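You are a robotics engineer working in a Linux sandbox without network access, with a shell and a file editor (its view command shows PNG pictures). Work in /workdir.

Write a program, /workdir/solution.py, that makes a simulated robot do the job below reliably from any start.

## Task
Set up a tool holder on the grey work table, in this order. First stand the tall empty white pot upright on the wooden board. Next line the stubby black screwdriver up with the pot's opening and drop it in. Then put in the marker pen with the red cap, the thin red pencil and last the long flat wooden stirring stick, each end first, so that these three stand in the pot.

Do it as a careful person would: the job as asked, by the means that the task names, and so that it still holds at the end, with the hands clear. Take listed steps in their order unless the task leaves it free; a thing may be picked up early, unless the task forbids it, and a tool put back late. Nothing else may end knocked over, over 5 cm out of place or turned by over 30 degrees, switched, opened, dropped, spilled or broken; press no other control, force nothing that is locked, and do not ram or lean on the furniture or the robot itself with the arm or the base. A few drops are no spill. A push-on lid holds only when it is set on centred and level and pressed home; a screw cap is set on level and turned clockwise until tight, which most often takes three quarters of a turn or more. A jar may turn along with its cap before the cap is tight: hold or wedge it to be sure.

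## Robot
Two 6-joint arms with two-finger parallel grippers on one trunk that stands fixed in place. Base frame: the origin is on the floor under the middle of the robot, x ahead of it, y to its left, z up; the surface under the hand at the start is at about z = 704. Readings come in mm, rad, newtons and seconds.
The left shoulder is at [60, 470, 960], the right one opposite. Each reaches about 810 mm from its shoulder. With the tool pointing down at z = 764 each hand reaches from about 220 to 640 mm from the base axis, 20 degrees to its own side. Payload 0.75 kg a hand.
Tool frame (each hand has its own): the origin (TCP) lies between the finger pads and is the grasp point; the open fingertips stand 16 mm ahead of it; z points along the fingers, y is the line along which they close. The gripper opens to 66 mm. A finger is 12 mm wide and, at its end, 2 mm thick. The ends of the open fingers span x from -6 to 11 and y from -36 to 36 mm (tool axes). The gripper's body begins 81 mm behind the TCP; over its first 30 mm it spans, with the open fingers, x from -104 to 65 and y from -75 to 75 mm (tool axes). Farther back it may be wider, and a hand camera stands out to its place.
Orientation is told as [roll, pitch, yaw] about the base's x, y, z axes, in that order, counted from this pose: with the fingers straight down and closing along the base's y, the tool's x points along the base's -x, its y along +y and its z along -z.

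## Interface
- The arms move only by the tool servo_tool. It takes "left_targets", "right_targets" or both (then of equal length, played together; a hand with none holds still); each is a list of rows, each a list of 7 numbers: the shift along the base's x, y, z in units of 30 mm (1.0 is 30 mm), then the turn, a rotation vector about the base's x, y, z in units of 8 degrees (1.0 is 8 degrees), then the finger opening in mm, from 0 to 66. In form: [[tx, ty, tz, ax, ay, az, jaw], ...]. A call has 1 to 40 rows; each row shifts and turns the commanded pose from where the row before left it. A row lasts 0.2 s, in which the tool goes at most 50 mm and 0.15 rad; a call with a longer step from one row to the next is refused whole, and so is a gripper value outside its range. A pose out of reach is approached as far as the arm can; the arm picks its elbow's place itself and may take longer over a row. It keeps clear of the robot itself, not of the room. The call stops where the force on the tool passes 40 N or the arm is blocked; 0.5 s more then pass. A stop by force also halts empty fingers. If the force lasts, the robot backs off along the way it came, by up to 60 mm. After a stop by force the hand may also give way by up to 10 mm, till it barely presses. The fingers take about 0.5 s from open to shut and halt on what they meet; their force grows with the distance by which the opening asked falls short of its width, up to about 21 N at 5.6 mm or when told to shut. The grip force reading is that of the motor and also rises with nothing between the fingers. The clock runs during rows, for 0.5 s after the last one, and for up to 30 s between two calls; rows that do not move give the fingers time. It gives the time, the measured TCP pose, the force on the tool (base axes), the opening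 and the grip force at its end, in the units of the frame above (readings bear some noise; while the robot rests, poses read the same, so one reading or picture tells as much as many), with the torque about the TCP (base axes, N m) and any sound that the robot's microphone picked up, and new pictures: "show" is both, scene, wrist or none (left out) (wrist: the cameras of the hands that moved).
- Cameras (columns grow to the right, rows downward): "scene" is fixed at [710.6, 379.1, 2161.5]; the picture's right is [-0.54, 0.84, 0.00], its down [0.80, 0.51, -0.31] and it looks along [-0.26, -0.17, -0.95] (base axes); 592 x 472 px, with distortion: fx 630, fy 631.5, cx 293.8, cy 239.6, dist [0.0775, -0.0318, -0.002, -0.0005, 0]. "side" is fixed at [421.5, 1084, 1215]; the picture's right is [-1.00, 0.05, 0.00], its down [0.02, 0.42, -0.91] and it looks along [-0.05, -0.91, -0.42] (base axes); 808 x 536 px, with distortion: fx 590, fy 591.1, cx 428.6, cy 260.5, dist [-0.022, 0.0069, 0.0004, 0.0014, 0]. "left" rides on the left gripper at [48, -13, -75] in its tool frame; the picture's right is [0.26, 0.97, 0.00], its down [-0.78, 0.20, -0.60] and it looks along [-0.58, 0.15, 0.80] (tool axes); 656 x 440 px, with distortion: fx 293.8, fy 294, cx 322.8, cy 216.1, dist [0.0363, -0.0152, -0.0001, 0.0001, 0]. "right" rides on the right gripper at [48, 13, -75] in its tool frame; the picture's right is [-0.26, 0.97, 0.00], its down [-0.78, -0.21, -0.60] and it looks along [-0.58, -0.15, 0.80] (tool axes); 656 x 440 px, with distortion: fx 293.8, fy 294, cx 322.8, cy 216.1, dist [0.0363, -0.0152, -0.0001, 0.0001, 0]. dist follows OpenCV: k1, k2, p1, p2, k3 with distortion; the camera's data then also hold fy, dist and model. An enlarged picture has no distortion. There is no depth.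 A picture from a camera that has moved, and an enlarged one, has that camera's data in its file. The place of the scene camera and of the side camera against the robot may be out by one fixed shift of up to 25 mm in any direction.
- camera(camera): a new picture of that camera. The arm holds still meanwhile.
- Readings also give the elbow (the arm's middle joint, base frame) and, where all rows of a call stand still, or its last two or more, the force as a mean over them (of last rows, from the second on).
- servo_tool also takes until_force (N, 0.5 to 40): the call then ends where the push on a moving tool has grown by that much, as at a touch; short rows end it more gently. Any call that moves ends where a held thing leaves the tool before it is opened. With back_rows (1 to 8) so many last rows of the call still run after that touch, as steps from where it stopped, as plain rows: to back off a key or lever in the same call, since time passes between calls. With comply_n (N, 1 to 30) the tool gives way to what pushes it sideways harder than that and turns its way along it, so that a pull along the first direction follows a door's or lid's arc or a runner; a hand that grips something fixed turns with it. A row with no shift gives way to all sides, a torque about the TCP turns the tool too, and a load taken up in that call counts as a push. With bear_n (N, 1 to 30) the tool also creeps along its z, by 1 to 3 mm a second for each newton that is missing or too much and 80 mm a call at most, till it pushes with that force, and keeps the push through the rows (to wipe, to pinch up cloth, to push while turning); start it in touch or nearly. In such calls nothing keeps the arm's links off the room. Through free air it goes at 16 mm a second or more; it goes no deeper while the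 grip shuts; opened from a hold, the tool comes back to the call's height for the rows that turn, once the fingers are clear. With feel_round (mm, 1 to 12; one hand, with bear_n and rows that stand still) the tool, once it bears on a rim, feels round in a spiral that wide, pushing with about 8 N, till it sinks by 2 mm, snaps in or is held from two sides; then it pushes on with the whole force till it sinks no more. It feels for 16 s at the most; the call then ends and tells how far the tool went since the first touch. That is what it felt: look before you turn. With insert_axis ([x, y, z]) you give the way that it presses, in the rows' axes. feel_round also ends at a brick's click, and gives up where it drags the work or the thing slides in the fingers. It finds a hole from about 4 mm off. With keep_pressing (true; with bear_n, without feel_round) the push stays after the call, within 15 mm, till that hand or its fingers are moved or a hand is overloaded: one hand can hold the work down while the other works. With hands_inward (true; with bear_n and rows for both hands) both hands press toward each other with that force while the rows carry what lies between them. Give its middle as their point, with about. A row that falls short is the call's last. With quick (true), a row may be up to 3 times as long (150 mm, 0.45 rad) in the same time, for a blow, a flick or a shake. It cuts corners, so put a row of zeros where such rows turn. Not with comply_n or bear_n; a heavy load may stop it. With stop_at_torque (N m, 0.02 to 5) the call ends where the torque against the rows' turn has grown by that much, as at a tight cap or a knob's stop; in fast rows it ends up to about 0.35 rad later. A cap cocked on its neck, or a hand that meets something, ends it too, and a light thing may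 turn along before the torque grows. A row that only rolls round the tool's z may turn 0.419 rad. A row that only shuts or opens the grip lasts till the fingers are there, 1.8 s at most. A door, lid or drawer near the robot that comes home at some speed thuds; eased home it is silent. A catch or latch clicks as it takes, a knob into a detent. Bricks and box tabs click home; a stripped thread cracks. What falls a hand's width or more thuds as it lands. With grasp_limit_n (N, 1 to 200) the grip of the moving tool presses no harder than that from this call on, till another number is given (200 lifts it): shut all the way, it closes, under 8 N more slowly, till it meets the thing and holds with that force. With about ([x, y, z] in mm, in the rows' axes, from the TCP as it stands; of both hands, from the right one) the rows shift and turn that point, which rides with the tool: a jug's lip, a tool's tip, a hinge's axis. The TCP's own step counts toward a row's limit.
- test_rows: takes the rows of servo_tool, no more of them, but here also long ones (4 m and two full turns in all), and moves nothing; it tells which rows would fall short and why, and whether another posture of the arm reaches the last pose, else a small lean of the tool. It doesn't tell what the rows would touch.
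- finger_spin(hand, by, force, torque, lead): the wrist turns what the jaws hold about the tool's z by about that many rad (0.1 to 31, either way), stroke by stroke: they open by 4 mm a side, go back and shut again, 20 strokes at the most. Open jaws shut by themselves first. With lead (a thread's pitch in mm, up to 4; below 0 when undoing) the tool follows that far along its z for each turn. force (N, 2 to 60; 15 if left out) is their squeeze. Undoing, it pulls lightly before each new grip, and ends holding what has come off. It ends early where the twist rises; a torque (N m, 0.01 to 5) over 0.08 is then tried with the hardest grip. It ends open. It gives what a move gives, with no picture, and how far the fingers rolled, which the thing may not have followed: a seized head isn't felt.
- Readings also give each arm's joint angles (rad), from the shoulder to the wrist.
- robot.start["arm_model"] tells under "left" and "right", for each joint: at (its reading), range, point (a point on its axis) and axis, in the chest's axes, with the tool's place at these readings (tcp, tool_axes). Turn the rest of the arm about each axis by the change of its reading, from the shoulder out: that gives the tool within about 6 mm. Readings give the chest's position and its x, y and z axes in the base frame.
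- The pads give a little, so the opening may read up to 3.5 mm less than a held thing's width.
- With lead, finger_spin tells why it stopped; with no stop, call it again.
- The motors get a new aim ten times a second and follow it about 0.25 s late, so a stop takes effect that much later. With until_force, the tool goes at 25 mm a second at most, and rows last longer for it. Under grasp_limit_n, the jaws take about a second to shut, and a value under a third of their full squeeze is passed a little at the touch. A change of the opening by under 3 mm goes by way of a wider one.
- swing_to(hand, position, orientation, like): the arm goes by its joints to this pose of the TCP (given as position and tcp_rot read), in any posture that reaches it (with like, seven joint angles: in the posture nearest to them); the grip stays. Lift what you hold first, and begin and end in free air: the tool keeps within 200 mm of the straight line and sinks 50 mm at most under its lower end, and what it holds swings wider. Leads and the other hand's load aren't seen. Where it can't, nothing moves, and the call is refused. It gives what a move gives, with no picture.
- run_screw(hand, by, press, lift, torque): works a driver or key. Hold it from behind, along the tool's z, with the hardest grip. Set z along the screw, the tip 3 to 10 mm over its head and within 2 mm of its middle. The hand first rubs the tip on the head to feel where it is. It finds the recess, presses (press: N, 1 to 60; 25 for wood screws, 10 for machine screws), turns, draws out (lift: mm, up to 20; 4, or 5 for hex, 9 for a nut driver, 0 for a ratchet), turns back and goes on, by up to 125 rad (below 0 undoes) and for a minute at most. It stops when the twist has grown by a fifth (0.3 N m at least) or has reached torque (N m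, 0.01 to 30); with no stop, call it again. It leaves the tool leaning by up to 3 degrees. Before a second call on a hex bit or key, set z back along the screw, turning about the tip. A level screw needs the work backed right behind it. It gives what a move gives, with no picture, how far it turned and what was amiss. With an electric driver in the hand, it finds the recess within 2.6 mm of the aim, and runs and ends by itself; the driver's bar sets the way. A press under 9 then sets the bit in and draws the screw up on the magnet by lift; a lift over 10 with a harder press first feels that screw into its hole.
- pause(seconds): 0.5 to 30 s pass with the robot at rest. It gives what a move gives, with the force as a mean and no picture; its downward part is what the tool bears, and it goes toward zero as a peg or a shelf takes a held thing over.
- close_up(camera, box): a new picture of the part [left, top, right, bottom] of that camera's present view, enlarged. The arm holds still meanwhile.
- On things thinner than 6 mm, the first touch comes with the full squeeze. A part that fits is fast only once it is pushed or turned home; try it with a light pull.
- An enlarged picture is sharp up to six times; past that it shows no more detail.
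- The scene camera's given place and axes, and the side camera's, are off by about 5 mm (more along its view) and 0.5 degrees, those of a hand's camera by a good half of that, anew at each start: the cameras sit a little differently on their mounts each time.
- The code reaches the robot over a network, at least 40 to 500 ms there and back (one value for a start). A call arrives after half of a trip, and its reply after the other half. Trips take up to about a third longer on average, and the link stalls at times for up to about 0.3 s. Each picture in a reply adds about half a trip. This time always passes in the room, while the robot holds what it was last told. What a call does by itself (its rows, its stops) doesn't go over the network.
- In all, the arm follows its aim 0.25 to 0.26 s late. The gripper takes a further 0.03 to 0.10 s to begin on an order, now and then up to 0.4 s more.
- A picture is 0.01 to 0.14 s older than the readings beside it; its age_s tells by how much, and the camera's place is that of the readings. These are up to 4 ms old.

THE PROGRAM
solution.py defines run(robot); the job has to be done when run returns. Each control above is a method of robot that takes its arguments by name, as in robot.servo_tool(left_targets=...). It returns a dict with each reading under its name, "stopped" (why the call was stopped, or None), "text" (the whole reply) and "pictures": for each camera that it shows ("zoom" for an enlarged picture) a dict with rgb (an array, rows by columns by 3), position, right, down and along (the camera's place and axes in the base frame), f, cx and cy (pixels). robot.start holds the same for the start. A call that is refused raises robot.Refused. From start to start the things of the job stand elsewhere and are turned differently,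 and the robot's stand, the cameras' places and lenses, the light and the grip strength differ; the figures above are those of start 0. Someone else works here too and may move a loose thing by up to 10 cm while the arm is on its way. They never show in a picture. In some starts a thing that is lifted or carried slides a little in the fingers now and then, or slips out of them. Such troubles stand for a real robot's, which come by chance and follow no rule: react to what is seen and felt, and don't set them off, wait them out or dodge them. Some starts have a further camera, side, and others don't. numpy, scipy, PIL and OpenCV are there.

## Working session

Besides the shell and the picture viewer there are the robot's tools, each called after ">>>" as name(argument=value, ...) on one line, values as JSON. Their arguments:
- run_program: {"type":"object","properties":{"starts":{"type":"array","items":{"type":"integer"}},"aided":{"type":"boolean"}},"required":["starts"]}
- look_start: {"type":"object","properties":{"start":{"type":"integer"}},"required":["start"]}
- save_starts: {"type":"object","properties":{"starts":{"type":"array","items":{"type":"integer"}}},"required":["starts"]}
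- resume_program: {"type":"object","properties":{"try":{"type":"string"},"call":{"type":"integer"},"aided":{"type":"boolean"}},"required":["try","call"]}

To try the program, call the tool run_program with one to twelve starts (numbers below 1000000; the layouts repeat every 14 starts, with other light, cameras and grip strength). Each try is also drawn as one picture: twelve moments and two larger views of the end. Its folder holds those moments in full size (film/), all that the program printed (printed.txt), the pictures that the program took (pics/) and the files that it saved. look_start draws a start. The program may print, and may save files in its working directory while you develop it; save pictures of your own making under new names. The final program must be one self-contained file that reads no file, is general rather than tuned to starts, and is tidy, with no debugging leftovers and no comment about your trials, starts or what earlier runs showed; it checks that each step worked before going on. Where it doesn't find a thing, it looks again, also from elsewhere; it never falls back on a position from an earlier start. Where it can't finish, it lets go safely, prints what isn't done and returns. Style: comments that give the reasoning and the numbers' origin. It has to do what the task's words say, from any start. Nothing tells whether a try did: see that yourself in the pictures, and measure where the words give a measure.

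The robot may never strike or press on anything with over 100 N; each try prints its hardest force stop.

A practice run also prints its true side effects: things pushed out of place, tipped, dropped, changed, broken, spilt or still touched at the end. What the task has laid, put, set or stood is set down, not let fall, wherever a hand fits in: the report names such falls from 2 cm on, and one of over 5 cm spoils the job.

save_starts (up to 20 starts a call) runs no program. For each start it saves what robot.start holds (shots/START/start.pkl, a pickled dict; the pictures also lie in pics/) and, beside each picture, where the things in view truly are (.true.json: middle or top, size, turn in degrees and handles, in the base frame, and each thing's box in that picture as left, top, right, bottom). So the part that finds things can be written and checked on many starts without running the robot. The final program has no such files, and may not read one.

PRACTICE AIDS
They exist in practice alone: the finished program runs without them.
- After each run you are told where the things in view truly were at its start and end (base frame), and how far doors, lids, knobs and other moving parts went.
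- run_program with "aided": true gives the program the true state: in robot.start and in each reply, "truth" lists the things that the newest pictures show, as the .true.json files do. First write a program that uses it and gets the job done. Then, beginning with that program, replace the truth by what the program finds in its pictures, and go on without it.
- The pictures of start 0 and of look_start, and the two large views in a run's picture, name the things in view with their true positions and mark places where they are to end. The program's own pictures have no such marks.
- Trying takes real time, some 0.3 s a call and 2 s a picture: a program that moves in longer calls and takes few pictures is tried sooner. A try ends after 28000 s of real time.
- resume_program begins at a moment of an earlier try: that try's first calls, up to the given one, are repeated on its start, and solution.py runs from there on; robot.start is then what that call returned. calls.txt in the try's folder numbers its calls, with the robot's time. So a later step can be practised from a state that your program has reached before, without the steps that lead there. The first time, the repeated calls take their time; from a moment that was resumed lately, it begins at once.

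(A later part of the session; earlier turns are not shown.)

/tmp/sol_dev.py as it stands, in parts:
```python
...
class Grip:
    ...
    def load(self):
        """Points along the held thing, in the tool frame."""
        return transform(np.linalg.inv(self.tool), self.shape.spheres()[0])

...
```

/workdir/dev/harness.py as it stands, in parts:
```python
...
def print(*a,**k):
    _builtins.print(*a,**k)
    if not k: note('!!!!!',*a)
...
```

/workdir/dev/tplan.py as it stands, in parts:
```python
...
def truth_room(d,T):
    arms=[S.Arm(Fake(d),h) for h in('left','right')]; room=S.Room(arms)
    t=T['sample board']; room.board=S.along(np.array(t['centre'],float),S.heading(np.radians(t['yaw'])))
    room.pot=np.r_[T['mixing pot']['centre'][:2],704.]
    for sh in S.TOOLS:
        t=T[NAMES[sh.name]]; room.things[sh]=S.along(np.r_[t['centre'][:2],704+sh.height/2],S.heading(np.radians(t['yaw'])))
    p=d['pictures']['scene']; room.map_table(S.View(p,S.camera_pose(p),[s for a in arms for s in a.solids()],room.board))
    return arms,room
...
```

```bash
cd /workdir; cat src/4_plan.py
```

```text
# ---------------------------------------------------------------------------------- planning

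PARKED = np.array([-0.3, -0.5, 1.9, 0.0, 1.6, 0.0])     # folded up, out of the scene camera's way
CARRY_HEIGHT = 50.0         # of the pot's foot: clears anything that lies on the table
PINCH_DEPTH = 28.0          # of the fingertips below the rim
HOVER = 48.0                # of the fingertips for the last look, well over the joints' sag
JAW_PLAYS = ((13.0, 0.0), (7.0, 0.6))   # (gap beside a thing as the fingers come down, its cost)
FALLS = (0, 6, 12, 17, 30)  # heights over the pot's floor at which a thing may be let go
BACK_OFF = 35.0             # takes the fingertips past the thing that they have let go
SIGHT = unit(np.array([-0.4, 0.0, 1.0]))        # a sight line that passes clear of the fingers


def slanted(azimuth, slant):
    """Tool axes with the fingers slanted from straight down towards the camera's side."""
    return about_z(azimuth + np.pi) @ about_y(np.pi + slant)


def backed_off(tools):
    return tools @ pose(position=-BACK_OFF * UP)


def cheapest(costs, count):
    order = np.argsort(costs)[:count]
    return order[np.isfinite(costs[order])]


class Room:
    """Where everything was last seen, and the space that this leaves."""

    def __init__(self, arms):
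        self.shoulders = [arm.shoulder for arm in arms]
        self.board = None           # pose of its middle
        self.pot = None             # middle of its foot
        self.things = {}            # shape: pose of its middle
        self.failed = []            # tool poses at which a pinch has failed
        self.top = self.clutter = np.zeros((1, 1))      # maps of the work area, from map_table

    def map_table(self, view):
        """Note where the table top is, and where it shows something that is no part of the job."""
        bare, seen = view.plan_view(view.colours["table"], TABLE, WORK_AREA, MAP_CELL)
        bare = cv2.morphologyEx((bare > 0.5).astype(np.uint8), cv2.MORPH_OPEN, np.ones((5, 5)))
        self.top = cv2.fillConvexPoly(np.zeros_like(bare), cv2.convexHull(cv2.findNonZero(bare)), 1)
        cells = grid(*map(np.arange, bare.shape), [0]) * MAP_CELL + [*WORK_AREA[0], TABLE]
        # In a slanting view the pot and its shadow cover the table far beyond its foot.
        known = ((self.from_things(cells) < 30) | (inside_board(self.board, cells) > -30)
                 | within(self.pot, 160)(cells)).reshape(bare.shape)
        odd = ((self.top > bare) & (seen > 0) & ~known).astype(np.float32)
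        self.clutter = cv2.morphologyEx(odd, cv2.MORPH_OPEN, np.ones((4, 4)))

    @staticmethod
    def look_up(chart, points):
        cells = np.moveaxis((points[..., :2] - WORK_AREA[0]) / MAP_CELL, -1, 0)
        return map_coordinates(chart, cells, order=0)

    def on_open_table(self, points):
        return (self.look_up(self.top, points) > 0) & ~within(self.pot, POT_RIM_RADIUS)(points)

    def from_thing(self, shape, points):
        offset = points - self.things[shape][:3, 3]
        x = offset @ self.things[shape][:3, 0]
        square = np.abs(np.einsum("...i,...i", offset, offset) - x**2)
        return np.minimum.reduce([np.sqrt(square + (x - x.clip(start, end))**2) - radius
                                  for start, end, radius in shape.profile])

    def from_things(self, points, without=None):
        gaps = [self.from_thing(shape, points) for shape in self.things if shape is not without]
        return np.minimum.reduce(gaps + [np.full(points.shape[:-1], 1e3)])

    def from_pot(self, points):
        if self.pot is None:
            return np.full(points.shape[:-1], 1e3)
        x, y, z = np.moveaxis(points - self.pot, -1, 0)
        return np.hypot(np.hypot(x, y) - wall_radius(z), shortfall(POT_HEIGHT, z)) - POT_WALL / 2

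    def from_holder(self, points):
        """Distance from the pot and all that stands in it."""
        contents = [self.from_thing(shape, points) for shape in filter(self.in_pot, TOOLS)]
        return np.minimum.reduce([self.from_pot(points)] + contents)

    def from_robot(self, points):
        x, y, z = np.moveaxis(points, -1, 0)
        plate = np.hypot(shortfall(PLATFORM_FRONT, x), shortfall(PLATFORM_TOP, z))
        return np.minimum.reduce([plate] + [np.hypot(x - s[0], y - s[1]) - 100
                                            for s in self.shoulders])

    def clearance(self, points, without=None):
        """Least distance of each set of points from all but the table and the board."""
        return np.minimum.reduce([self.from_things(points, without), self.from_pot(points),
                                  self.from_robot(points)]).min(axis=-1)

    def headroom(self, points):
        """Height over whatever lies flat, with unknown things taken as 120 mm tall."""
        unknown = TABLE + 120 * self.look_up(self.clutter, points)
        return points[..., 2] - np.maximum(support_height(self.board, points), unknown)

    def crowding(self, points):
        """Cost of reaching in among unknown things; never infinite, as they may be mere stains."""
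        return shortfall(self.headroom(points), -3).mean(axis=-1)

    def in_pot(self, shape):
        return (shape in self.things and
                np.linalg.norm(self.things[shape][:2, 3] - self.pot[:2]) < POT_RIM_RADIUS)

    def move_pot(self, pot):
        """Note a new place of the pot; what is in it goes along."""
        for shape in [s for s in self.things if self.pot is not None and self.in_pot(s)]:
            self.things[shape] = shifted(self.things[shape], pot - self.pot)
        self.pot = pot


def plan_route(arm, room, goal, load):
    """Joint waypoints to a goal: direct if clear, else raised or turned aside at either end.

    The margin of 75 mm covers the 30 to 40 mm by which the soft joints trail below their command,
    and the corners that they cut. Next to an end that is tighter, the gap only has to grow. The
    pot tips easily, so its gap is judged on its own and no other tight spot can excuse it.
    """
    points = np.vstack([arm.hand_points(arm.jaw, 25), load])
    detours = grid([0, -0.25, 0.25], [0, -0.1, -0.2, -0.35, -0.55], [0], [0], [0], [0])
    routes = []
    for pair in sorted(product(detours, repeat=2), key=lambda pair: np.abs(pair).sum()):
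        corners = np.array([arm.joints, arm.joints + pair[0], goal + pair[1], goal])
        corners[1:3, 1] = corners[1:3, 1].clip(min=PARKED[1])
        path = np.vstack([np.linspace(a, b, count) for a, b, count
                          in zip(corners, corners[1:], (10, 50, 10))])
        swept = transform(arm.tool_pose(path), points)
        gaps = np.stack([np.minimum(room.clearance(swept), room.headroom(swept).min(axis=1)),
                         room.from_holder(swept).min(axis=1)], -1)
        way = np.linalg.norm(np.diff(swept, axis=0), axis=-1).mean(axis=1)
        way = np.r_[0, np.cumsum(way)][:, None]
        wanted = np.minimum(gaps[0] + 0.3 * way, gaps[-1] + 0.3 * (way[-1] - way)).clip(max=79) - 4
        routes.append(((gaps - wanted).min(), corners))
        if routes[-1][0] >= 0:
            break
    spare, waypoints = max(routes, key=lambda route: route[0])
    if spare < -25:
        raise Setback("no clear way for the arm")
    return waypoints


def viewpoints(arm, room, target, distance):
    """Tool poses from which the hand's camera sees the target, with their costs."""
    axes = slanted(*grid(circle(24), np.arange(-28, 53, 10) * DEG).T)
    tools = pose(axes, target - axes @ (distance * SIGHT + arm.camera_mount[:3, 3]))
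    points = transform(tools, arm.hand_points(OPEN, 25))
    free = np.minimum(room.clearance(points), room.headroom(points).min(axis=1))
    return tools, arm.strain(tools[None]) + tightness(free, 45, 70)


def plan_look(arms, room, target, distance, subject, unlike):
    """Arm and tool pose for a look at the target from above, if asked turned against a view.

    The fingers are kept from hiding the subject's points, as far as the arm's reach allows.
    """
    options, subject = [], np.vstack([target, *subject])
    for arm, farther in product(arms, (0, 50, 100, 150)):
        tools, costs = viewpoints(arm, room, target, distance + farther)
        hidden = 1 - arm.outlook.shows(transform(np.linalg.inv(tools), subject))
        oblique = np.arccos(np.clip(-tools[:, 2, :3] @ SIGHT, -1, 1))
        detour = np.abs(arm.solve(tools) - arm.joints)
        costs += 10 * hidden + (oblique / 0.35) ** 2 + 0.3 * detour.max(axis=1) + farther / 100
        if unlike is not None:      # so that the fingers hide other parts
            costs += 3 * (tools[:, :3, 1] @ unlike.camera[:3, 0]) ** 2
        options.append((costs.min(), arm, tools[costs.argmin()]))
    cost, arm, tool = min(options, key=lambda option: option[0])
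    if np.isinf(cost):
        raise Setback("no viewpoint within reach")
    return arm, tool


def plan_calibration(arm, room, count=6):
    """Views of the board whose postures differ most, since that tells the joints' errors apart."""
    tools, costs = viewpoints(arm, room, room.board[:3, 3], 320)
    lowest = transform(tools, arm.hand_points(OPEN, 25))[..., 2].min(axis=1)
    postures = arm.solve(tools[(costs < 0.8) & (lowest > TABLE + POT_HEIGHT + 50)])
    if len(postures) < count:
        raise Setback("the board is out of reach")
    weights = np.array([3, 3, 2, 2, 2, 1])      # evens out the joints' ranges over these views
    chosen = [postures[np.abs(postures[:, 3:] - arm.joints[3:]).max(axis=1).argmin()]]
    while len(chosen) < count:
        apart = np.linalg.norm((postures[:, None] - chosen) * weights, axis=-1).min(axis=1)
        chosen.append(postures[apart.argmax()])
    return sorted(chosen, key=lambda q: q[5])


def plan_pot(arms, room):
    """Arm and tool poses (from the pot's foot) at both ends of the move, and where it ends.

    The pot is too wide for the jaws, so they pinch its wall. Leaning the fingers within the
    wall's plane, or stopping short of the board's middle, adds reach where that is needed.
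    """
    taper = np.arctan2(POT_RIM_RADIUS - POT_FLOOR_RADIUS, POT_HEIGHT - POT_FLOOR)
    where, flip, lean, spin, short = grid(circle(24), [-1, 1], np.arange(-30, 31, 15) * DEG,
                                          np.arange(-90, 91, 30) * DEG, [0, 12, 24]).T
    axes = about_y(np.pi + taper) @ about_z(flip * np.pi / 2) @ about_y(lean)
    height = POT_HEIGHT - PINCH_DEPTH
    grips = pose(axes, [wall_radius(height), 0, height] - FINGERTIP[2] * axes[..., 2])
    first, last = pose(about_z(where)) @ grips, pose(about_z(where + spin)) @ grips
    options = []
    for arm in arms:
        middle = room.board[:3, 3] + BOARD[2] / 2 * UP
        targets = middle + short[:, None] * unit((arm.shoulder - middle) * [1, 1, 0])
        path = np.array([shifted(tools, place + rise * UP) for rise in (0, CARRY_HEIGHT + 25)
                         for tools, place in ((first, room.pot), (last, targets))])
        costs = arm.strain(path) + 2 * lean**2 + 0.1 * spin**2 + short / 30
        for i in cheapest(costs, 150):
            points = transform(path[:2, i], arm.hand_points(OPEN, 25))
            options.append((costs[i] + room.crowding(points).sum()
                            + tightness(room.from_robot(points).min(), 15, 50)
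                            + tightness(room.from_things(points).min(), 0, 20),
                            arm, first[i], last[i], targets[i]))
    if not options or np.isinf(min(option[0] for option in options)):
        raise Setback("no arm reaches both the pot and the board")
    return min(options, key=lambda option: option[0])[1:]


def stances(shape):
    """Poses in which a thing may be let go, +x end first, in a pot at the origin; with costs."""
    if shape is SCREWDRIVER:
        # In the opening, with its handle over the middle and as low as the hand allows. Tilted
        # by 20 degrees it lands with its tip near the wall and has room to lie down.
        heights, axis = np.arange(100, 171, 10), heading(0.0, 20 * DEG)
        middles = heights[:, None] * UP - shape.grip * axis
        return along(middles, np.tile(-axis, (len(heights), 1))), (heights - 100) / 40
    # With its foot on the floor and its top just short of the wall. Leaning by about 17 degrees
    # and squarely to the wall, it does not slide off. It has to be let go past the tilt at which
    # it would still stand on its end, or it may rock back and topple across the pot.
    askew = [-12, 0, 12] if shape is STICK else [0]         # a round thing would roll off
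    x, y, gap = grid(np.arange(-12, 37, 6), askew, [3, 6, 9, 14]).T
    foot, azimuth = np.c_[x, y], np.zeros(len(x))
    lean = lean_angle(shape, foot, azimuth)
    tilt = lean - gap / POT_HEIGHT
    costs = (((lean - 17 * DEG) / (14 * DEG)) ** 2 + np.abs(gap - 6) / 30 + np.abs(y) / 60
             + 2 * ramp(tilt - shape.height / shape.length, 8 * DEG, -3 * DEG) ** 2)
    return standing(shape, np.zeros(3), foot, azimuth, tilt, 1), costs


def places_in_pot(shape, room):
    """The stances, the turns round the pot's axis, and the cost of each pair of these."""
    poses, costs = stances(shape)
    turns = pose(about_z(circle(24)), room.pot)
    if shape is SCREWDRIVER:
        # It will lie across the floor with its handle on the side that it leans to. The side
        # away from the marker's arm has to stay free: there that arm stands the marker best.
        marker = room.things.get(MARKER, turns[0])[:3, 3]
        shoulder = min(room.shoulders, key=lambda point: np.linalg.norm(point - marker))
        away = unit((room.pot - shoulder) * [1, 1, 0])
        return poses, turns, costs[:, None] + 3 * ramp(turns[:, :3, 0] @ away, -0.4, 1) ** 2
    centres, radii = shape.spheres()
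    points = transform(turns @ poses[:, None], centres)
    way_down = np.array([points + rise * UP for rise in range(0, 150, 10)])
    costs = np.tile(costs[:, None], len(turns))
    for other in filter(room.in_pot, TOOLS):
        # The hand is good to about 5 mm. What stands gets twice the berth, as a touch upsets it.
        gaps = (room.from_thing(other, way_down) - radii).min(axis=(0, -1))
        costs += 5 * tightness(gaps, -6, 14 if other is SCREWDRIVER else 30)
    return poses, turns, costs - costs.min(initial=1e3)


@dataclass
class Grip:
    """A way to hold a long thing."""
    arm: Arm
    shape: Shape
    end: int                # +1 or -1: the end that goes in first
    tool: np.ndarray        # the tool's pose in the thing's frame
    bend: int               # of the wrist, which cannot change while the thing is held
    cost: float

    @property
    def load(self):
        """Points along the held thing, in the tool frame."""
        return transform(np.linalg.inv(self.tool), self.shape.spheres()[0])

    def approach(self, place):
        """Tool poses over the lying thing: at the pinch, just above it, and for the last look."""
        rises = 0, self.shape.height / 2 + 15, self.shape.height / 2 + HOVER
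        return np.array([shifted(place @ self.tool, rise * UP) for rise in rises])

    def opening(self, room, place):
        """Cost of coming down over the lying thing, and the opening of the jaws to do it with."""
        path, options = self.approach(place), []
        for play, cost in JAW_PLAYS:
            jaw = self.shape.width + 2 * play
            points = transform(path, self.arm.hand_points(jaw, 11))
            # Fingers that land on the board's edge can still take a thing that stands out above it.
            for margin, penalty in ((7, 2.0), (1, 4.0 if self.shape.height > BOARD[2] else np.inf)):
                cost += penalty if np.any(support_height(room.board, points[0], margin)
                                          > points[0, :, 2].clip(min=TABLE) + 5) else 0
            options.append((cost + room.crowding(points[0])
                            + 3 * tightness(room.clearance(points, self.shape).min(), -1, 16), jaw))
        return min(options)

    def picking_cost(self, room, place):
        path = self.approach(place)
        # A pinch within 45 mm or 35 degrees of one that has failed is likely to fail too.
        failures = sum(np.linalg.norm((tool - path[0]) * [50, 50, 50, 1]) < 45
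                       for tool in room.failed)
        cost = self.cost + self.arm.strain(path, self.bend) + 2 * failures
        return cost + self.opening(room, place)[0] if np.isfinite(cost) else cost

    def foot_height(self, tool):
        foot = np.array([[self.end * self.shape.length / 2, 0, 0]])
        return transform(tool @ np.linalg.inv(self.tool), foot)[..., 0, 2]

    def over_rim(self, room, release):
        """The pose straight above the release pose at which the thing's foot clears the rim."""
        rise = room.pot[2] + POT_HEIGHT + 35 - self.foot_height(release)
        return shifted(release, np.multiply.outer(rise, UP))


def all_grips(arms, shape):
    """Flipped, the camera looks along the table rather than down on it, which is second best.
    Leaning the hand sideways adds reach but lifts one fingertip, which is the last resort."""
    grips, ends = [], (1,) if shape is SCREWDRIVER else (1, -1)
    for arm, end, (rank, slant), flipped, lean in product(arms, ends, enumerate(shape.slants),
                                                          (0, 1), (0, -1, 1)):
        axes = slanted(np.pi * (end < 0), slant * DEG)
        tip = np.array([-end * shape.grip, 0, shape.grip_height - shape.height / 2])
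        tool = (pose(turn([lean * 15 * DEG, 0, 0])) @ pose(axes, tip - axes @ FINGERTIP)
                @ pose(about_z(np.pi * flipped)))
        cost = 0.2 * rank + 0.5 * flipped + 1.5 * abs(lean)
        grips += [Grip(arm, shape, end, tool, bend, cost) for bend in (1, -1)]
    return grips


def plan_release(room, grip, fall, poses, turns, costs):
    """Cheapest tool pose that puts the held thing `fall` above one of the places, with its cost."""
    hand = grip.arm.hand_points(grip.shape.release_jaw, 11)
    # Only the short marker takes the fingertips into the pot, as near to the wall as itself.
    leeway = 6 * (hand[:, 2] > -10) * (grip.shape is MARKER)
    rolls = turn(np.multiply.outer(circle(24), [1.0, 0, 0])) @ about_z(np.pi * (grip.end < 0))
    useful = cheapest(costs.min(axis=1), 45)
    tools = shifted(poses[useful, None] @ pose(rolls) @ grip.tool, fall * UP)
    # The pot is round, so the hand's gap to it is the same for all turns.
    gaps = (room.from_pot(transform(tools, hand) + room.pot) + leeway).min(axis=-1)
    stance, roll = np.nonzero(gaps >= 8)
    if not len(stance):
        return np.inf, None
    tools = (turns @ tools[stance, roll, None]).reshape(-1, 4, 4)
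    # With its edge to the rim, the flat stick would twist round and fall across the pot.
    edge_on = 5 * np.sin(circle(24)) ** 2 * (grip.shape is STICK)
    hand_costs = 2 * tightness(gaps, 8, 14) + edge_on
    costs = (costs[useful[stance]] + hand_costs[stance, roll, None]).ravel()
    path = np.array([tools, backed_off(tools), grip.over_rim(room, tools)])
    costs = costs + grip.arm.strain(path, grip.bend)
    best = np.inf, None
    for i in cheapest(costs, 400):
        if costs[i] < best[0]:
            points = transform(np.array([*path[:2, i], shifted(tools[i], 25 * UP)]), hand)
            gap = min(room.from_things(points, grip.shape).min(), room.from_robot(points).min(),
                      room.from_pot(points[1:]).min() + 8)
            best = min(best, (costs[i] + 3 * tightness(gap, 4, 20), tools[i]), key=lambda b: b[0])
    return best


def plan_grip(arms, room, shape):
    """The grip that is best for picking a thing up and letting it go: cost, grip, release pose."""
    options, places = [], places_in_pot(shape, room)
    for grip in all_grips(arms, shape):
        cost = grip.picking_cost(room, room.things[shape])
        # Only where the hand does not fit in is a thing let go above the floor.
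        options += [(cost + 1.2 * (fall / 10) ** 1.5, grip, fall) for fall in FALLS]
    best = np.inf, None, None
    for cost, grip, fall in sorted(options, key=lambda option: option[0]):
        if cost + 0.3 < best[0]:
            more, release = plan_release(room, grip, fall, *places)
            if cost + more < best[0]:
                best = cost + more, grip, release
    return best


def plan_regrip(arms, room, shape):
    """Where to lay an awkward thing so as to grip it better: cost, the grip till there, place."""
    here, grips = room.things[shape], all_grips(arms, shape)
    x, y, azimuth = grid(*[np.arange(-256, 257, 32) + at for at in here[:2, 3]], circle(18)).T
    spots = lying(shape, None)(np.c_[x, y, azimuth])
    # The thing and the fingers round it need a patch of bare table.
    patch = transform(spots, shape.patch(26))
    spots = spots[(room.on_open_table(patch) & (room.headroom(patch) > 0)
                   & (inside_board(room.board, patch) < 0)).all(axis=1)
                  & (room.clearance(patch, shape) > 15)]
    places = places_in_pot(shape, room)
    reach = np.array([grip.arm.strain(grip.approach(spots), grip.bend) for grip in grips]).T
    # Any grip will do to take it there; from there, only the plain ones are worth the detour.
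    first = reach + [grip.picking_cost(room, here) - grip.cost for grip in grips]
    second = reach + [grip.cost + plan_release(room, grip, 0, *places)[0]
                      if grip.cost < 1 else np.inf for grip in grips]
    costs = (first.min(axis=1) + second.min(axis=1)
             + np.linalg.norm(spots[:, :3, 3] - here[:3, 3], axis=1) / 200
             + 0.3 * (1 - spots[:, :3, 0] @ here[:3, 0]))
    best = np.inf, None, None
    for i in cheapest(costs, 40):
        pair = first[i].argmin(), second[i].argmin()
        cramped = sum(grips[k].picking_cost(room, spots[i]) - grips[k].cost - reach[i, k]
                      for k in pair)
        best = min(best, (costs[i] + cramped, grips[pair[0]], spots[i]), key=lambda b: b[0])
    return best
```

```bash
cd /workdir; cat src/5_job.py
```

```text
# --------------------------------------------------------------------------------------- job

SECTIONS = [np.array([450.0, y, TABLE]) for y in (-150, 150, -450, 450)]    # cover the work area
NOTHING = np.zeros((0, 3))
ATTEMPTS = 8
AWKWARD = 2.5           # a plan that costs more has some gap or joint at its very limit
LEAST_SIGHTINGS = 4     # of the board by each arm: six numbers each, for its twelve errors
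SCENE_ERROR = 12.0      # a smaller shift in the scene camera's view need not be a move
LARGEST_MOVE = 100 + SCENE_ERROR    # by the other worker, as the task gives it
CLOSE = 230.0           # from this far a hand's camera takes in a whole thing, at 0.8 mm a pixel
POT_JAW = 44.0          # leaves 20 mm on either side of the pot's wall

# A match with a picture is 1 at best, and a thing is found when over half of it matches. Less
# will do in the pot's shade, for a lead that gets a closer look, and to confirm a known place.
FOUND, FOUND_IN_POT, LIKELY, STILL_THERE = 0.55, 0.48, 0.4, 0.3
CERTAIN = 0.9           # only reached when the whole thing shows
RIM_FOUND = 0.6         # stray edges can make up half of a ring

# Expected sizes of the errors to be calibrated. The task gives 2 to 6 degrees at the hand in all
# and some 3 mm and 0.3 degrees for its camera; the wrist's joints take the largest share.
JOINT_SPREAD = np.array([1.2, 1.0, 1.2, 2.5, 2.0, 1.0]) * DEG
MOUNT_SPREAD = np.array([3.0, 3.0, 3.0, 0.4 * DEG, 0.4 * DEG, 0.4 * DEG])


def fit_arms(sightings, board):
    """Set the arms' errors so that the sightings agree on one board, and return that board."""
    arms = list(dict.fromkeys(arm for arm, *_ in sightings))

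    def apply(x):
        for arm, errors in zip(arms, x[3:].reshape(-1, 12)):
            arm.offsets = errors[:6] * JOINT_SPREAD
            arm.camera_error = nudge(errors[6:] * MOUNT_SPREAD)
        return board @ pose(about_z(0.1 * x[2]), [50 * x[0], 50 * x[1], 0])

    def misses(x):
        fitted, pixels = apply(x), []
        for arm, joints, camera, view, edges in sightings:
            view.camera = arm.true_camera(camera, joints)
            pixels.append(edge_misses(view, fitted, edges))
        return pixels

    while all(sum(arm is sighting[0] for sighting in sightings) >= LEAST_SIGHTINGS for arm in arms):
        # The edge points of one picture share its error, so each counts as 4 pixels uncertain.
        x = least_squares(lambda x: np.r_[np.concatenate(misses(x)) / 4, x],
                          np.zeros(3 + 12 * len(arms)), loss="soft_l1").x
        misfits = [np.percentile(np.abs(pixels), 75) for pixels in misses(x)]
        if max(misfits) < 3:
            return apply(x)
        del sightings[np.argmax(misfits)]
    raise Setback("the views of the board disagree")


class Job:
    def __init__(self, robot):
        self.robot = robot
        self.arms = [Arm(robot, side) for side in ("left", "right")]
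        self.room = Room(self.arms)
        self.scene_fix = np.eye(4)      # from the scene camera's given pose to its true one
        self.overview = None
        self.lifted = []                # each thing once for every try to put it in
        self.troubles = Setback, robot.Refused

    # Moving about and looking.

    def travel(self, arm, goal, load=NOTHING):
        """Take one arm to a posture; the other is parked first, so they cannot meet."""
        for other in self.arms:
            if other is not arm and goal is not PARKED:
                self.travel(other, PARKED)
        if np.abs(goal - arm.joints).max() < (0.15 if goal is PARKED else 0.02):
            return
        route = plan_route(arm, self.room, goal, load)
        for last, waypoint in zip(route, route[1:]):
            if np.abs(waypoint - last).max() > 0.01:
                arm.swing(waypoint)

    def scene_view(self, around=None, reach=230):
        """The scene camera's whole picture, or a close-up that reaches so far round a point."""
        if around is None:
            picture = self.robot.camera(camera="scene")["pictures"]["scene"]
        else:
            whole = self.overview
            half = reach * whole.focal[0] / np.linalg.norm(around - whole.camera[:3, 3])
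            middle = np.clip(whole.project(around), half, whole.size - half)
            box = np.r_[middle - half, middle + half].astype(int).tolist()
            picture = self.robot.close_up(camera="scene", box=box)["pictures"]["zoom"]
        solids = [solid for arm in self.arms for solid in arm.solids()]
        return View(picture, self.scene_fix @ camera_pose(picture), solids, self.room.board)

    def hand_view(self, arm):
        picture = self.robot.camera(camera=arm.side)["pictures"][arm.side]
        camera = arm.true_camera(camera_pose(picture), arm.joints - arm.offsets)
        fingers = transform(arm.tool, fingers_in_view(arm.opening))
        return View(picture, camera, fingers, self.room.board)

    def look_at(self, target, distance=CLOSE, subject=(), unlike=None):
        arm, tool = plan_look(self.arms, self.room, target, distance, subject, unlike)
        self.travel(arm, arm.solve(tool))
        return self.hand_view(arm)

    def table_views(self):
        """Ever closer views of the whole work area, for as long as the caller looks on."""
        yield self.overview
        for section in SECTIONS:
            yield self.scene_view(section)
        for section in SECTIONS:
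            yield self.look_at(section, 420)

    def park(self):
        for arm in self.arms:
            self.travel(arm, PARKED)

    def take_overview(self):
        self.park()
        self.overview = self.scene_view()

    def survey(self):
        """Note where the board, the pot, the loose things and any clutter are now."""
        room = self.room
        self.take_overview()
        for view in self.table_views():
            strength, pot = find_pot(view, room.board, WORK_AREA)
            if strength > RIM_FOUND:
                break
        else:
            raise Setback("the pot is not to be seen upright")
        if room.pot is None or np.linalg.norm(pot - room.pot) > SCENE_ERROR:
            room.move_pot(pot)
        self.recheck_board(self.overview, room.pot)
        room.map_table(self.overview)       # first for the table's outline, to search within
        for shape in TOOLS:
            if not room.in_pot(shape):
                score, place = find_lying(shape, self.overview, room.board, room.on_open_table)
                room.things.pop(shape, None)
                if score > LIKELY:
                    room.things[shape] = place
        room.map_table(self.overview)       # and again, now that the things are told from clutter

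    def recheck_board(self, view, pot):
        """Tell whether a scene view shows the board clearly better elsewhere, and note where."""
        room, view = self.room, copy(view)
        view.seen = view.seen.copy()
        view.hide([pot + np.vstack([wall_radius(z) * heading(circle(16)) + z * UP
                                    for z in (0, POT_HEIGHT)])])
        score, board = find_lying(BOARD_SHAPE, view, None, within(room.board[:3, 3], 200))
        moved = score > max(LIKELY, agreement(BOARD_SHAPE, view, room.board[None])[0] + 0.2)
        if moved:
            room.board = board
        return moved

    def recheck_pot(self):
        """See that the pot has not been moved, while a hand is over it and may hide most of it.

        A move counts only if the rim shows clearly elsewhere and is missing at the old place.
        """
        room = self.room
        view = self.scene_view(room.pot + POT_HEIGHT * UP)
        in_sight = view.shows(room.pot + POT_HEIGHT * UP + POT_RIM_RADIUS * heading(circle(36)))
        (here, _), (there, pot) = (find_pot(view, room.board, room.pot[:2] + [[-reach], [reach]])
                                   for reach in (SCENE_ERROR, LARGEST_MOVE))
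        if in_sight > 0.2 and there > RIM_FOUND and here < min(2 * in_sight, 1) * (there - 0.3):
            room.move_pot(pot)
            raise Setback("the pot is not where it was")

    def refind_pot(self, view, reach=LARGEST_MOVE):
        """Update the pot's place from a close view of it."""
        room = self.room
        strength, pot = find_pot(view, room.board, room.pot[:2] + [[-reach], [reach]])
        if strength < LIKELY:
            raise Setback("the pot is not where it was")
        room.move_pot(pot)

    # The steps.

    def calibrate(self):
        """Learn the errors of both arms and of the scene camera from views of the board."""
        room = self.room
        self.take_overview()
        for view in self.table_views():
            score, rough = find_lying(BOARD_SHAPE, view, None, in_work_area)
            if score > FOUND:
                break
        else:
            raise Setback("the board is not to be seen")
        room.board = rough
        room.board = fit_arms(sum(map(self.sight_board, self.arms), []), rough)
        self.take_overview()
        view = self.scene_view(room.board[:3, 3])
        score, seen = refind_lying(BOARD_SHAPE, view, None, rough, 30)
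        if score < LIKELY or np.linalg.norm(seen[:3, 3] - rough[:3, 3]) > SCENE_ERROR:
            raise Setback("the board is not where it was")
        # So small a board tells nothing of the camera's tilt, which is left as given.
        traced, _ = trace_board(view, seen, [15, 15, 15, 0, 0, 0.01])
        self.scene_fix = room.board @ np.linalg.inv(traced) @ self.scene_fix

    def sight_board(self, arm):
        """The board's edges as one arm sees them from several postures, with its plain readings."""
        rough, sightings = self.room.board, []
        arm.offsets, arm.camera_error = np.zeros(6), np.eye(4)
        for posture in plan_calibration(arm, self.room):
            self.travel(arm, posture)
            view = self.hand_view(arm)
            # 6 degrees at the hand and the scene camera's 25 mm come to 60 mm at the board.
            score, seen = refind_lying(BOARD_SHAPE, view, None, rough, 60)
            if score > STILL_THERE:
                _, edges = trace_board(view, seen, [10, 10, 10, 0.05, 0.05, 0.05])
                if len(edges) > 45:     # a side has 30 points, so two sides at least are in view
                    sightings.append((arm, arm.joints, view.camera, view, edges))
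        if len(sightings) < LEAST_SIGHTINGS:
            raise Setback("too few views of the board")
        return sightings

    def pot_is_on_board(self):
        return inside_board(self.room.board, self.room.pot) > POT_FLOOR_RADIUS + 3

    def stand_pot(self):
        """Stand the pot on the board, unless it is there already."""
        room = self.room
        self.survey()
        self.refind_pot(self.look_at(room.pot + POT_HEIGHT * UP))
        if self.pot_is_on_board():
            return
        arm, first, last, target = plan_pot(self.arms, room)
        planned = self.pinch_pot(arm, first)
        pinch = arm.tool
        try:
            self.carry_pot(arm, last @ np.linalg.inv(planned) @ pinch, target)
        except self.troubles:
            if arm.holding:     # back to where it stood, which is known to be free
                arm.settle(shifted(pinch, CARRY_HEIGHT * UP), 4, 20)
                arm.settle(shifted(pinch, 15 * UP))
                arm.lower(pinch, 4)
            raise
        arm.set_jaw(POT_JAW, 11)
        room.move_pot(target)
        arm.settle(shifted(arm.tool, (PINCH_DEPTH + HOVER) * UP), 20)
        arm.set_jaw(OPEN)
        self.refind_pot(self.look_at(room.pot + POT_HEIGHT * UP))
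        if not self.pot_is_on_board():
            raise Setback("the pot does not stand on the board")

    def pinch_pot(self, arm, grip):
        """Take a last look and pinch the pot's wall; returns the tool pose that was aimed at."""
        hover = shifted(grip, self.room.pot + (PINCH_DEPTH + HOVER) * UP)
        self.travel(arm, arm.solve(hover))
        arm.settle(hover, 5)
        self.refind_pot(self.hand_view(arm), 15)        # farther off, it needs a new plan
        pinch = shifted(grip, self.room.pot)
        arm.jaw = POT_JAW
        arm.settle(shifted(pinch, (PINCH_DEPTH + 10) * UP))
        if arm.lower(pinch) > 12:
            raise Setback("the fingers met the pot's rim")
        arm.set_jaw(0.0)
        if not arm.holding:
            raise Setback("the fingers missed the pot")
        return pinch

    def carry_pot(self, arm, grip, target):
        """Lift the pinched pot over to the board and set it down."""
        arm.settle(shifted(arm.tool, CARRY_HEIGHT * UP), 6, 8)
        over = (CARRY_HEIGHT - BOARD[2]) * UP
        arm.settle(shifted(grip, target + over), 6, 20)
        if self.recheck_board(self.scene_view(target), target + over):
            raise Setback("the board is not where it was")
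        arm.settle(shifted(grip, target + 22 * UP))
        arm.lower(shifted(grip, target), 4)

    def locate(self, shape):
        """Find a thing on the table and make sure of it from close by.

        A partial match may be a look-alike, so it is only taken if no view leads to a better one.
        """
        room, best = self.room, (FOUND, None)
        for view in self.table_views():
            score, lead = find_lying(shape, view, room.board, room.on_open_table)
            if score > LIKELY:
                close = self.look_at(lead[:3, 3], subject=transform(lead, shape.patch(SCENE_ERROR)))
                near = within(lead[:3, 3], LARGEST_MOVE + shape.length / 2)
                found = find_lying(shape, close, room.board,
                                   lambda points: near(points) & room.on_open_table(points))
                best = max(best, found, key=lambda match: match[0])
                if best[0] > CERTAIN:
                    break
        if best[1] is None:
            raise Setback(f"the {shape.name} is not to be seen")
        room.things[shape] = best[1]

    def pick_up(self, grip):
        """Take a last look, pinch the thing and lift it; returns where it lay."""
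        room, arm, shape = self.room, grip.arm, grip.shape
        place = room.things[shape]
        pinch, _, hover = grip.approach(place)
        self.travel(arm, arm.solve(hover, grip.bend))
        arm.settle(hover, 5)
        score, seen = refind_lying(shape, self.hand_view(arm), room.board, place, 0)
        if score < STILL_THERE:
            raise Setback(f"the {shape.name} is not where it was")
        # From here one end is out of sight, so the place along its length is kept as it was.
        place = shifted(seen, seen[:3, 0] * (seen[:3, 0] @ (place[:3, 3] - seen[:3, 3])))
        pinch, above, hover = grip.approach(place)
        _, arm.jaw = grip.opening(room, place)
        arm.settle(above)
        room.failed.append(pinch)       # until it has worked
        # Fingertips that belong on the table feel for it, as heights are only good to 5 mm.
        tip = transform(pinch, FINGERTIP[None])[0]
        beyond = 7 if tip[2] < support_height(room.board, tip) + 3 else 0
        left = arm.lower(pinch, beyond)
        # A leaning hand gets lower once its fingers are closer. The lower one sticks on the
        # table and pulls the hand aside, so it goes on straight down from wherever that is.
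        lean = abs(pinch[2, 1])
        if lean > 0.1:
            arm.set_jaw(shape.width + 8)
            left = arm.lower(shifted(arm.tool, (pinch[2, 3] - arm.tool[2, 3]) * UP), beyond)
        # The hand stops higher if it leans, or if a finger is over the board's edge. A poor
        # height would be the same at every try, so each further one is judged more leniently.
        ledge = support_height(room.board, tip, arm.jaw / 2) - support_height(room.board, tip)
        if left - ledge - lean * arm.jaw / 2 > 6 + 2 * len(room.failed):
            raise Setback(f"the fingers did not get down beside the {shape.name}")
        arm.set_jaw(0.0)
        if abs(arm.opening + 2 - shape.width) > 0.2 * shape.width + 2:      # the pads give 2 mm
            raise Setback(f"the fingers missed the {shape.name}")
        room.failed.pop()
        del room.things[shape]
        arm.settle(hover, 12, 8)
        return place

    def lay_down(self, grip, place):
        pinch, above, hover = grip.approach(place)
        self.travel(grip.arm, grip.arm.solve(hover, grip.bend), grip.load)
        grip.arm.settle(above, 4)
        grip.arm.lower(pinch, 3)
        self.let_go()

    def choose_grip(self, shape):
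        """A grip on the thing and where to let go; if it lies badly, it is first laid better."""
        self.locate(shape)
        cost, grip, release = plan_grip(self.arms, self.room, shape)
        if cost > AWKWARD:
            better, first_grip, spot = plan_regrip(self.arms, self.room, shape)
            if better + 1.0 < cost:
                self.pick_up(first_grip)
                self.lay_down(first_grip, spot)
                self.survey()
                self.locate(shape)
                cost, grip, release = plan_grip(self.arms, self.room, shape)
        if grip is None:
            raise Setback(f"no grip on the {shape.name} is within reach")
        return grip, release

    def put_in(self, shape):
        """Take a thing from the table into the pot and see that it is there."""
        room = self.room
        self.survey()
        if not self.pot_is_on_board():
            self.stand_pot()
        if shape in self.lifted and self.inspect(shape):    # it may have slipped into the pot
            return
        grip, release = self.choose_grip(shape)
        arm, place = grip.arm, self.pick_up(grip)
        self.lifted.append(shape)
        try:
            self.lower_into_pot(grip, release)
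        except self.troubles:
            if arm.holding:
                self.lay_down(grip, place)
            raise
        arm.set_jaw(shape.release_jaw, 5)
        room.things[shape] = arm.tool @ np.linalg.inv(grip.tool)    # for routes to keep clear of
        # Rising comes first, or the fingertips might hook the rim on their way back. They end
        # so far over the thing's top that the sag of the next swing does not bring them down on it.
        arm.rise(5)
        arm.line(shifted(backed_off(arm.tool), 5 * UP), 6)
        arm.line(shifted(arm.tool, 75 * UP))
        arm.set_jaw(OPEN)
        if not self.inspect(shape):
            raise Setback(f"the {shape.name} is not to be seen in the pot")
        if not self.pot_is_on_board():
            raise Setback("the pot does not stand on the board")

    def lower_into_pot(self, grip, release):
        """Line the held thing up over the opening and take it straight down to its release pose."""
        room, arm = self.room, grip.arm
        hover = grip.over_rim(room, release)
        self.travel(arm, arm.solve(hover, grip.bend), grip.load)
        arm.settle(hover, 5)
        self.recheck_pot()
        # A first step down takes up the joints' play while the foot is still over the rim.
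        arm.settle(shifted(hover, -20 * UP), 3)
        arm.settle(shifted(release, 40 * UP), 3, 7)
        # The marker feels for the floor. Later things stop just short of it, since pressing on
        # the floor sets what already stands there rolling round the wall.
        to_floor = grip.foot_height(release) < room.pot[2] + POT_FLOOR + 5
        left = arm.lower(release, to_floor * (5 if grip.shape is MARKER else -4))
        if not arm.holding:
            raise Setback(f"the {grip.shape.name} has slipped out")
        # On top of the screwdriver it stops 12 to 33 mm short. A slide in the fingers or a poor
        # height can look like the smaller of these, so each further try is judged more leniently.
        if left > min(8 + 4 * self.lifted.count(grip.shape), 22):
            arm.settle(hover, 10)
            raise Setback(f"the {grip.shape.name} met something on its way down")

    def inspect(self, newest):
        """Look into the pot and note how its contents stand; tells if the newest is among them."""
        room, view = self.room, None
        # The stick's top stands 115 mm over the rim, wherever it leans, so the hand stays higher.
        distance = CLOSE + 50 * (newest is STICK)
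        for _ in range(2):
            view = self.look_at(room.pot + POT_HEIGHT * UP, distance, unlike=view)
            self.refind_pot(view)
            for shape in TOOLS[:TOOLS.index(newest) + 1]:
                known = None if shape is newest else room.things.get(shape)
                score, place = find_in_pot(shape, view, room.pot, known)
                if score > FOUND_IN_POT:
                    room.things[shape] = place
                    if shape is newest:
                        return True
        room.things.pop(newest, None)
        return False

    def let_go(self):
        """Open the fingers gently and take the hand up out of the way."""
        for arm in self.arms:
            if arm.jaw < OPEN:
                arm.set_jaw(max(arm.jaw, min(arm.opening + 12, OPEN)), 5)
                with suppress(*self.troubles):
                    arm.line(shifted(arm.tool, 90 * UP))
                    arm.set_jaw(OPEN)


def run(robot):
    job = Job(robot)
    steps = [("calibrating", job.calibrate), ("standing the pot on the board", job.stand_pot)]
    steps += [(f"putting in the {shape.name}", partial(job.put_in, shape)) for shape in TOOLS]
    for index, (name, step) in enumerate(steps):
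        for _ in range(ATTEMPTS):
            try:
                step()
                break
            except job.troubles as trouble:
                print(f"Setback while {name}: {trouble}")
                job.let_go()
        else:
            print("Not done:", "; ".join(name for name, _ in steps[index:]))
            break
    with suppress(*job.troubles):
        job.park()
```

```bash
cd /workdir; cat dev/tplan.py dev/ed.py dev/final.sh dev/build.sh dev/n.sh; cat runs/043_start121/printed.txt runs/043_start116/printed.txt runs/043_start124/printed.txt; ls runs/043_start121
```

```text
import sys; sys.path.insert(0,'/workdir/dev')
from lib import *; import time
S=module()
def truth_room(d,T):
    arms=[S.Arm(Fake(d),h) for h in('left','right')]; room=S.Room(arms)
    t=T['sample board']; room.board=S.along(np.array(t['centre'],float),S.heading(np.radians(t['yaw'])))
    room.pot=np.r_[T['mixing pot']['centre'][:2],704.]
    for sh in S.TOOLS:
        t=T[NAMES[sh.name]]; room.things[sh]=S.along(np.r_[t['centre'][:2],704+sh.height/2],S.heading(np.radians(t['yaw'])))
    p=d['pictures']['scene']; room.map_table(S.View(p,S.camera_pose(p),[s for a in arms for s in a.solids()],room.board))
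    return arms,room
def play(arms,room):
    for sh in S.TOOLS:
        t0=time.time()
        c,g,rel=S.plan_grip(arms,room,sh)
        if c>S.AWKWARD:
            c2,g2,spot=S.plan_regrip(arms,room,sh)
            print('   regrip? %.1f %.1f'%(c,c2),room.things[sh][:2,3],room.things[sh][:2,0],None if spot is None else (spot[:2,3],spot[:2,0]))
            if c2+1.0<c: room.things[sh]=spot; c,g,rel=S.plan_grip(arms,room,sh)
        if g is None: print('   !!!',sh.name); del room.things[sh]; continue
        pick=room.things[sh]@g.tool; P=rel@np.linalg.inv(g.tool)
        hand=g.arm.hand_points(sh.width+12,11); cs,rs=sh.spheres()
        print('  ',sh.name[:3],g.arm.side[0],'c%.2f'%c,'slant %.0f'%np.degrees(np.arcsin(pick[2,0])),'cl %.0f'%room.clearance(S.transform(pick,g.arm.hand_points(sh.width+26,11)),sh),g.arm.solve(pick),g.arm.solve(rel),'tilt %.0f'%np.degrees(np.arccos(abs(P[2,0]))),'az %.0f'%np.degrees(np.arctan2(P[1,0]*P[2,0],P[0,0]*P[2,0])),'roll %.0f'%np.degrees(np.arcsin(abs(P[2,1])/np.hypot(P[2,1],P[2,2]))),'z %.0f'%(P[2,3]-room.pot[2]),'gap %.0f'%room.clearance(S.transform(rel,hand),sh),'foot %.0f'%(room.from_things(S.transform(P,cs),sh)-rs).min(),'%.1fs'%(time.time()-t0))
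        if sh is S.SCREWDRIVER: P=S.along(room.pot+[0,0,20],S.unit(P[:3,0]*[1,1,0]))
        room.things[sh]=P
if __name__=='__main__':
  for s in map(int,sys.argv[1:]):
    d,T=load(s); arms,room=truth_room(d,T); t0=time.time()
    for a in arms: S.plan_calibration(a,room)
    arm,f,l,tg=S.plan_pot(arms,room)
    print(s,'pot',arm.side,tg,arm.solve(S.shifted(f,room.pot)),arm.solve(S.shifted(l,tg)),'off %.0f'%np.linalg.norm(tg[:2]-room.board[:2,3]),'%.1fs'%(time.time()-t0))
    room.pot=tg; play(arms,room)
def sub(f,a,b):
    s=open(f).read(); assert s.count(a)==1,(f,a,s.count(a)); open(f,'w').write(s.replace(a,b))
def between(f,a,b,new):
    s=open(f).read(); i=s.index(a); j=s.index(b,i) if b else len(s); open(f,'w').write(s[:i]+new+s[j:])
B,A,V,P,J=['/workdir/src/'+n for n in('1_base.py','2_arm.py','3_vision.py','4_plan.py','5_job.py')]
cd /workdir; cat src/[0-9]_*.py > solution.py; python3 -c "import ast;ast.parse(open('/workdir/solution.py').read())"
cd /workdir; cat src/[0-9]_*.py dev/harness.py > solution.py; python3 -c "import ast;ast.parse(open('/workdir/solution.py').read())"
# n.sh run from-pattern [lines]
cut -c1-${W:-165} /workdir/runs/$1/notes.txt | grep -v "swing_to [lr] 0" | grep -v "camera {" | grep -v "^survey" | grep -v "^board check" | sed 's/servo_tool //; s/  */ /g' | awk "/$2/{p=1} p" | head -${3:-60}
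Setback while putting in the marker: the marker is not where it was
Setback while putting in the marker: no grip on the marker is within reach
Setback while putting in the marker: no grip on the marker is within reach
Setback while putting in the marker: no grip on the marker is within reach
Setback while putting in the marker: no grip on the marker is within reach
Setback while putting in the marker: no grip on the marker is within reach
Setback while putting in the marker: no grip on the marker is within reach
Setback while putting in the marker: no grip on the marker is within reach
Not done: putting in the marker; putting in the pencil; putting in the stick
Setback while putting in the stick: the stick met something on its way down
Setback while putting in the screwdriver: stopped (right hand): the held thing left the tool; the commanded pose is now the measured one
calls.txt
film
film.png
pics
printed.txt
solution.py
```

```bash
cd /workdir; cat dev/lib.py; ls shots | tr '\n' ' '; cat > /tmp/r1.py <<'E'
import sys; sys.path.insert(0,'/workdir/dev')
from tplan import *
d,T=load(9); arms,room=truth_room(d,T)
for a in arms: print(a.side,a.shoulder,a.lengths,a.crank,a.limits.T, d['arm_model'][a.side]['range'])
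print({k:(v['centre'],v['yaw']) for k,v in T.items()})
E
python3 /tmp/r1.py
```

```text
import sys,glob,types
sys.path.insert(0,'/workdir/dev')
from common import *
def source(): return ''.join(open(f).read() for f in sorted(glob.glob('/workdir/src/[0-9]_*.py')))
def module():
    open('/tmp/sol_dev.py','w').write(source()); sys.path.insert(0,'/tmp')
    import sol_dev; return sol_dev
NAMES={'board':'sample board','screwdriver':'stubby screwdriver','marker':'marker pen','pencil':'pencil','stick':'stirring stick'}
class Fake:
    def __init__(s,start): s.start=start
0 1 10 11 12 13 14 15 16 17 18 19 2 3 4 5 6 7 72 73 75 79 8 9 left [ 60.  470.  959.9] [305.87 300.   199.81] 0.19593686536954805 [[-2.9  -1.67  0.68 -2.9  -1.68 -2.9 ]
 [ 2.9   1.07  2.96  2.9   2.05  2.9 ]] [[-3.05433, 3.05433], [-1.81514, 1.22173], [0.0, 0.0], [0.03491, 3.10669], [-3.05433, 3.05433], [-1.8326, 2.19911], [-3.05433, 3.05433]]
right [  60.  -470.   959.9] [305.85 300.03 199.82] 0.19596042244574413 [[-2.9  -1.67  0.68 -2.9  -1.68 -2.9 ]
 [ 2.9   1.07  2.96  2.9   2.05  2.9 ]] [[-3.05433, 3.05433], [-1.81514, 1.22173], [0.0, 0.0], [0.03491, 3.10669], [-3.05433, 3.05433], [-1.8326, 2.19911], [-3.05433, 3.05433]]
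{'mixing pot': ([460.0, 213.0, 769.0], -131.0), 'sample board': ([442.0, -13.0, 710.0], 4.0), 'stubby screwdriver': ([335.0, -377.0, 720.0], -41.0), 'marker pen': ([554.0, -194.0, 713.0], -61.0), 'pencil': ([365.0, -202.0, 708.0], -49.0), 'stirring stick': ([411.0, 364.0, 708.0], -8.0)}
```

View /workdir/runs/043_start121/film.png

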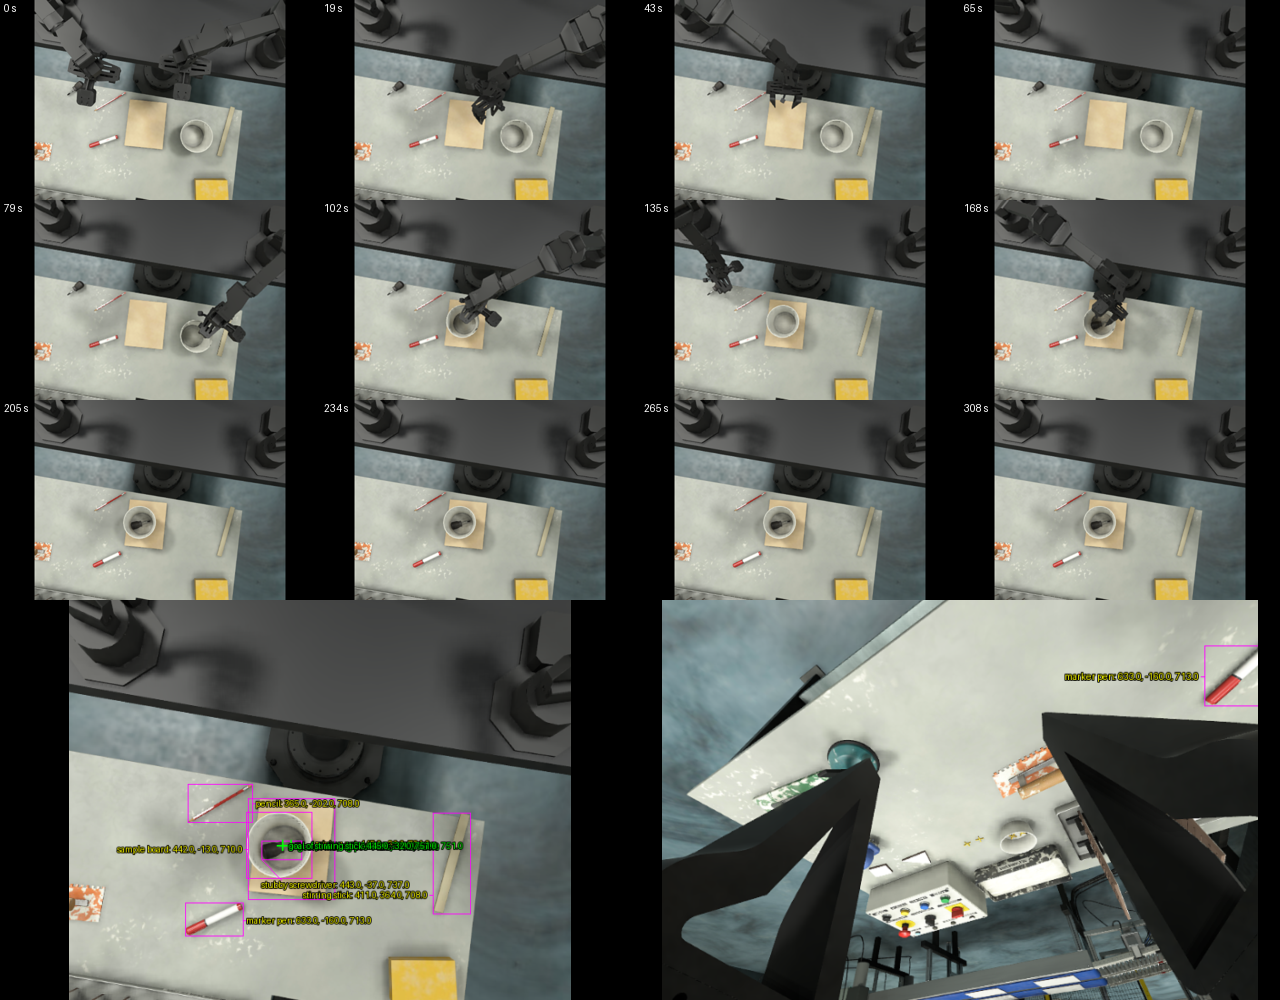

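>>> save_starts(starts=[121,135,116,124])

```text
shots/121: start.pkl, pics/000_scene.true.json, pics/000_right.true.json, pics/000_left.true.json, pics/000_side.true.json
shots/135: start.pkl, pics/000_scene.true.json, pics/000_right.true.json, pics/000_left.true.json, pics/000_side.true.json
shots/116: start.pkl, pics/000_scene.true.json, pics/000_right.true.json, pics/000_left.true.json, pics/000_side.true.json
shots/124: start.pkl, pics/000_scene.true.json, pics/000_right.true.json, pics/000_left.true.json, pics/000_side.true.json
```

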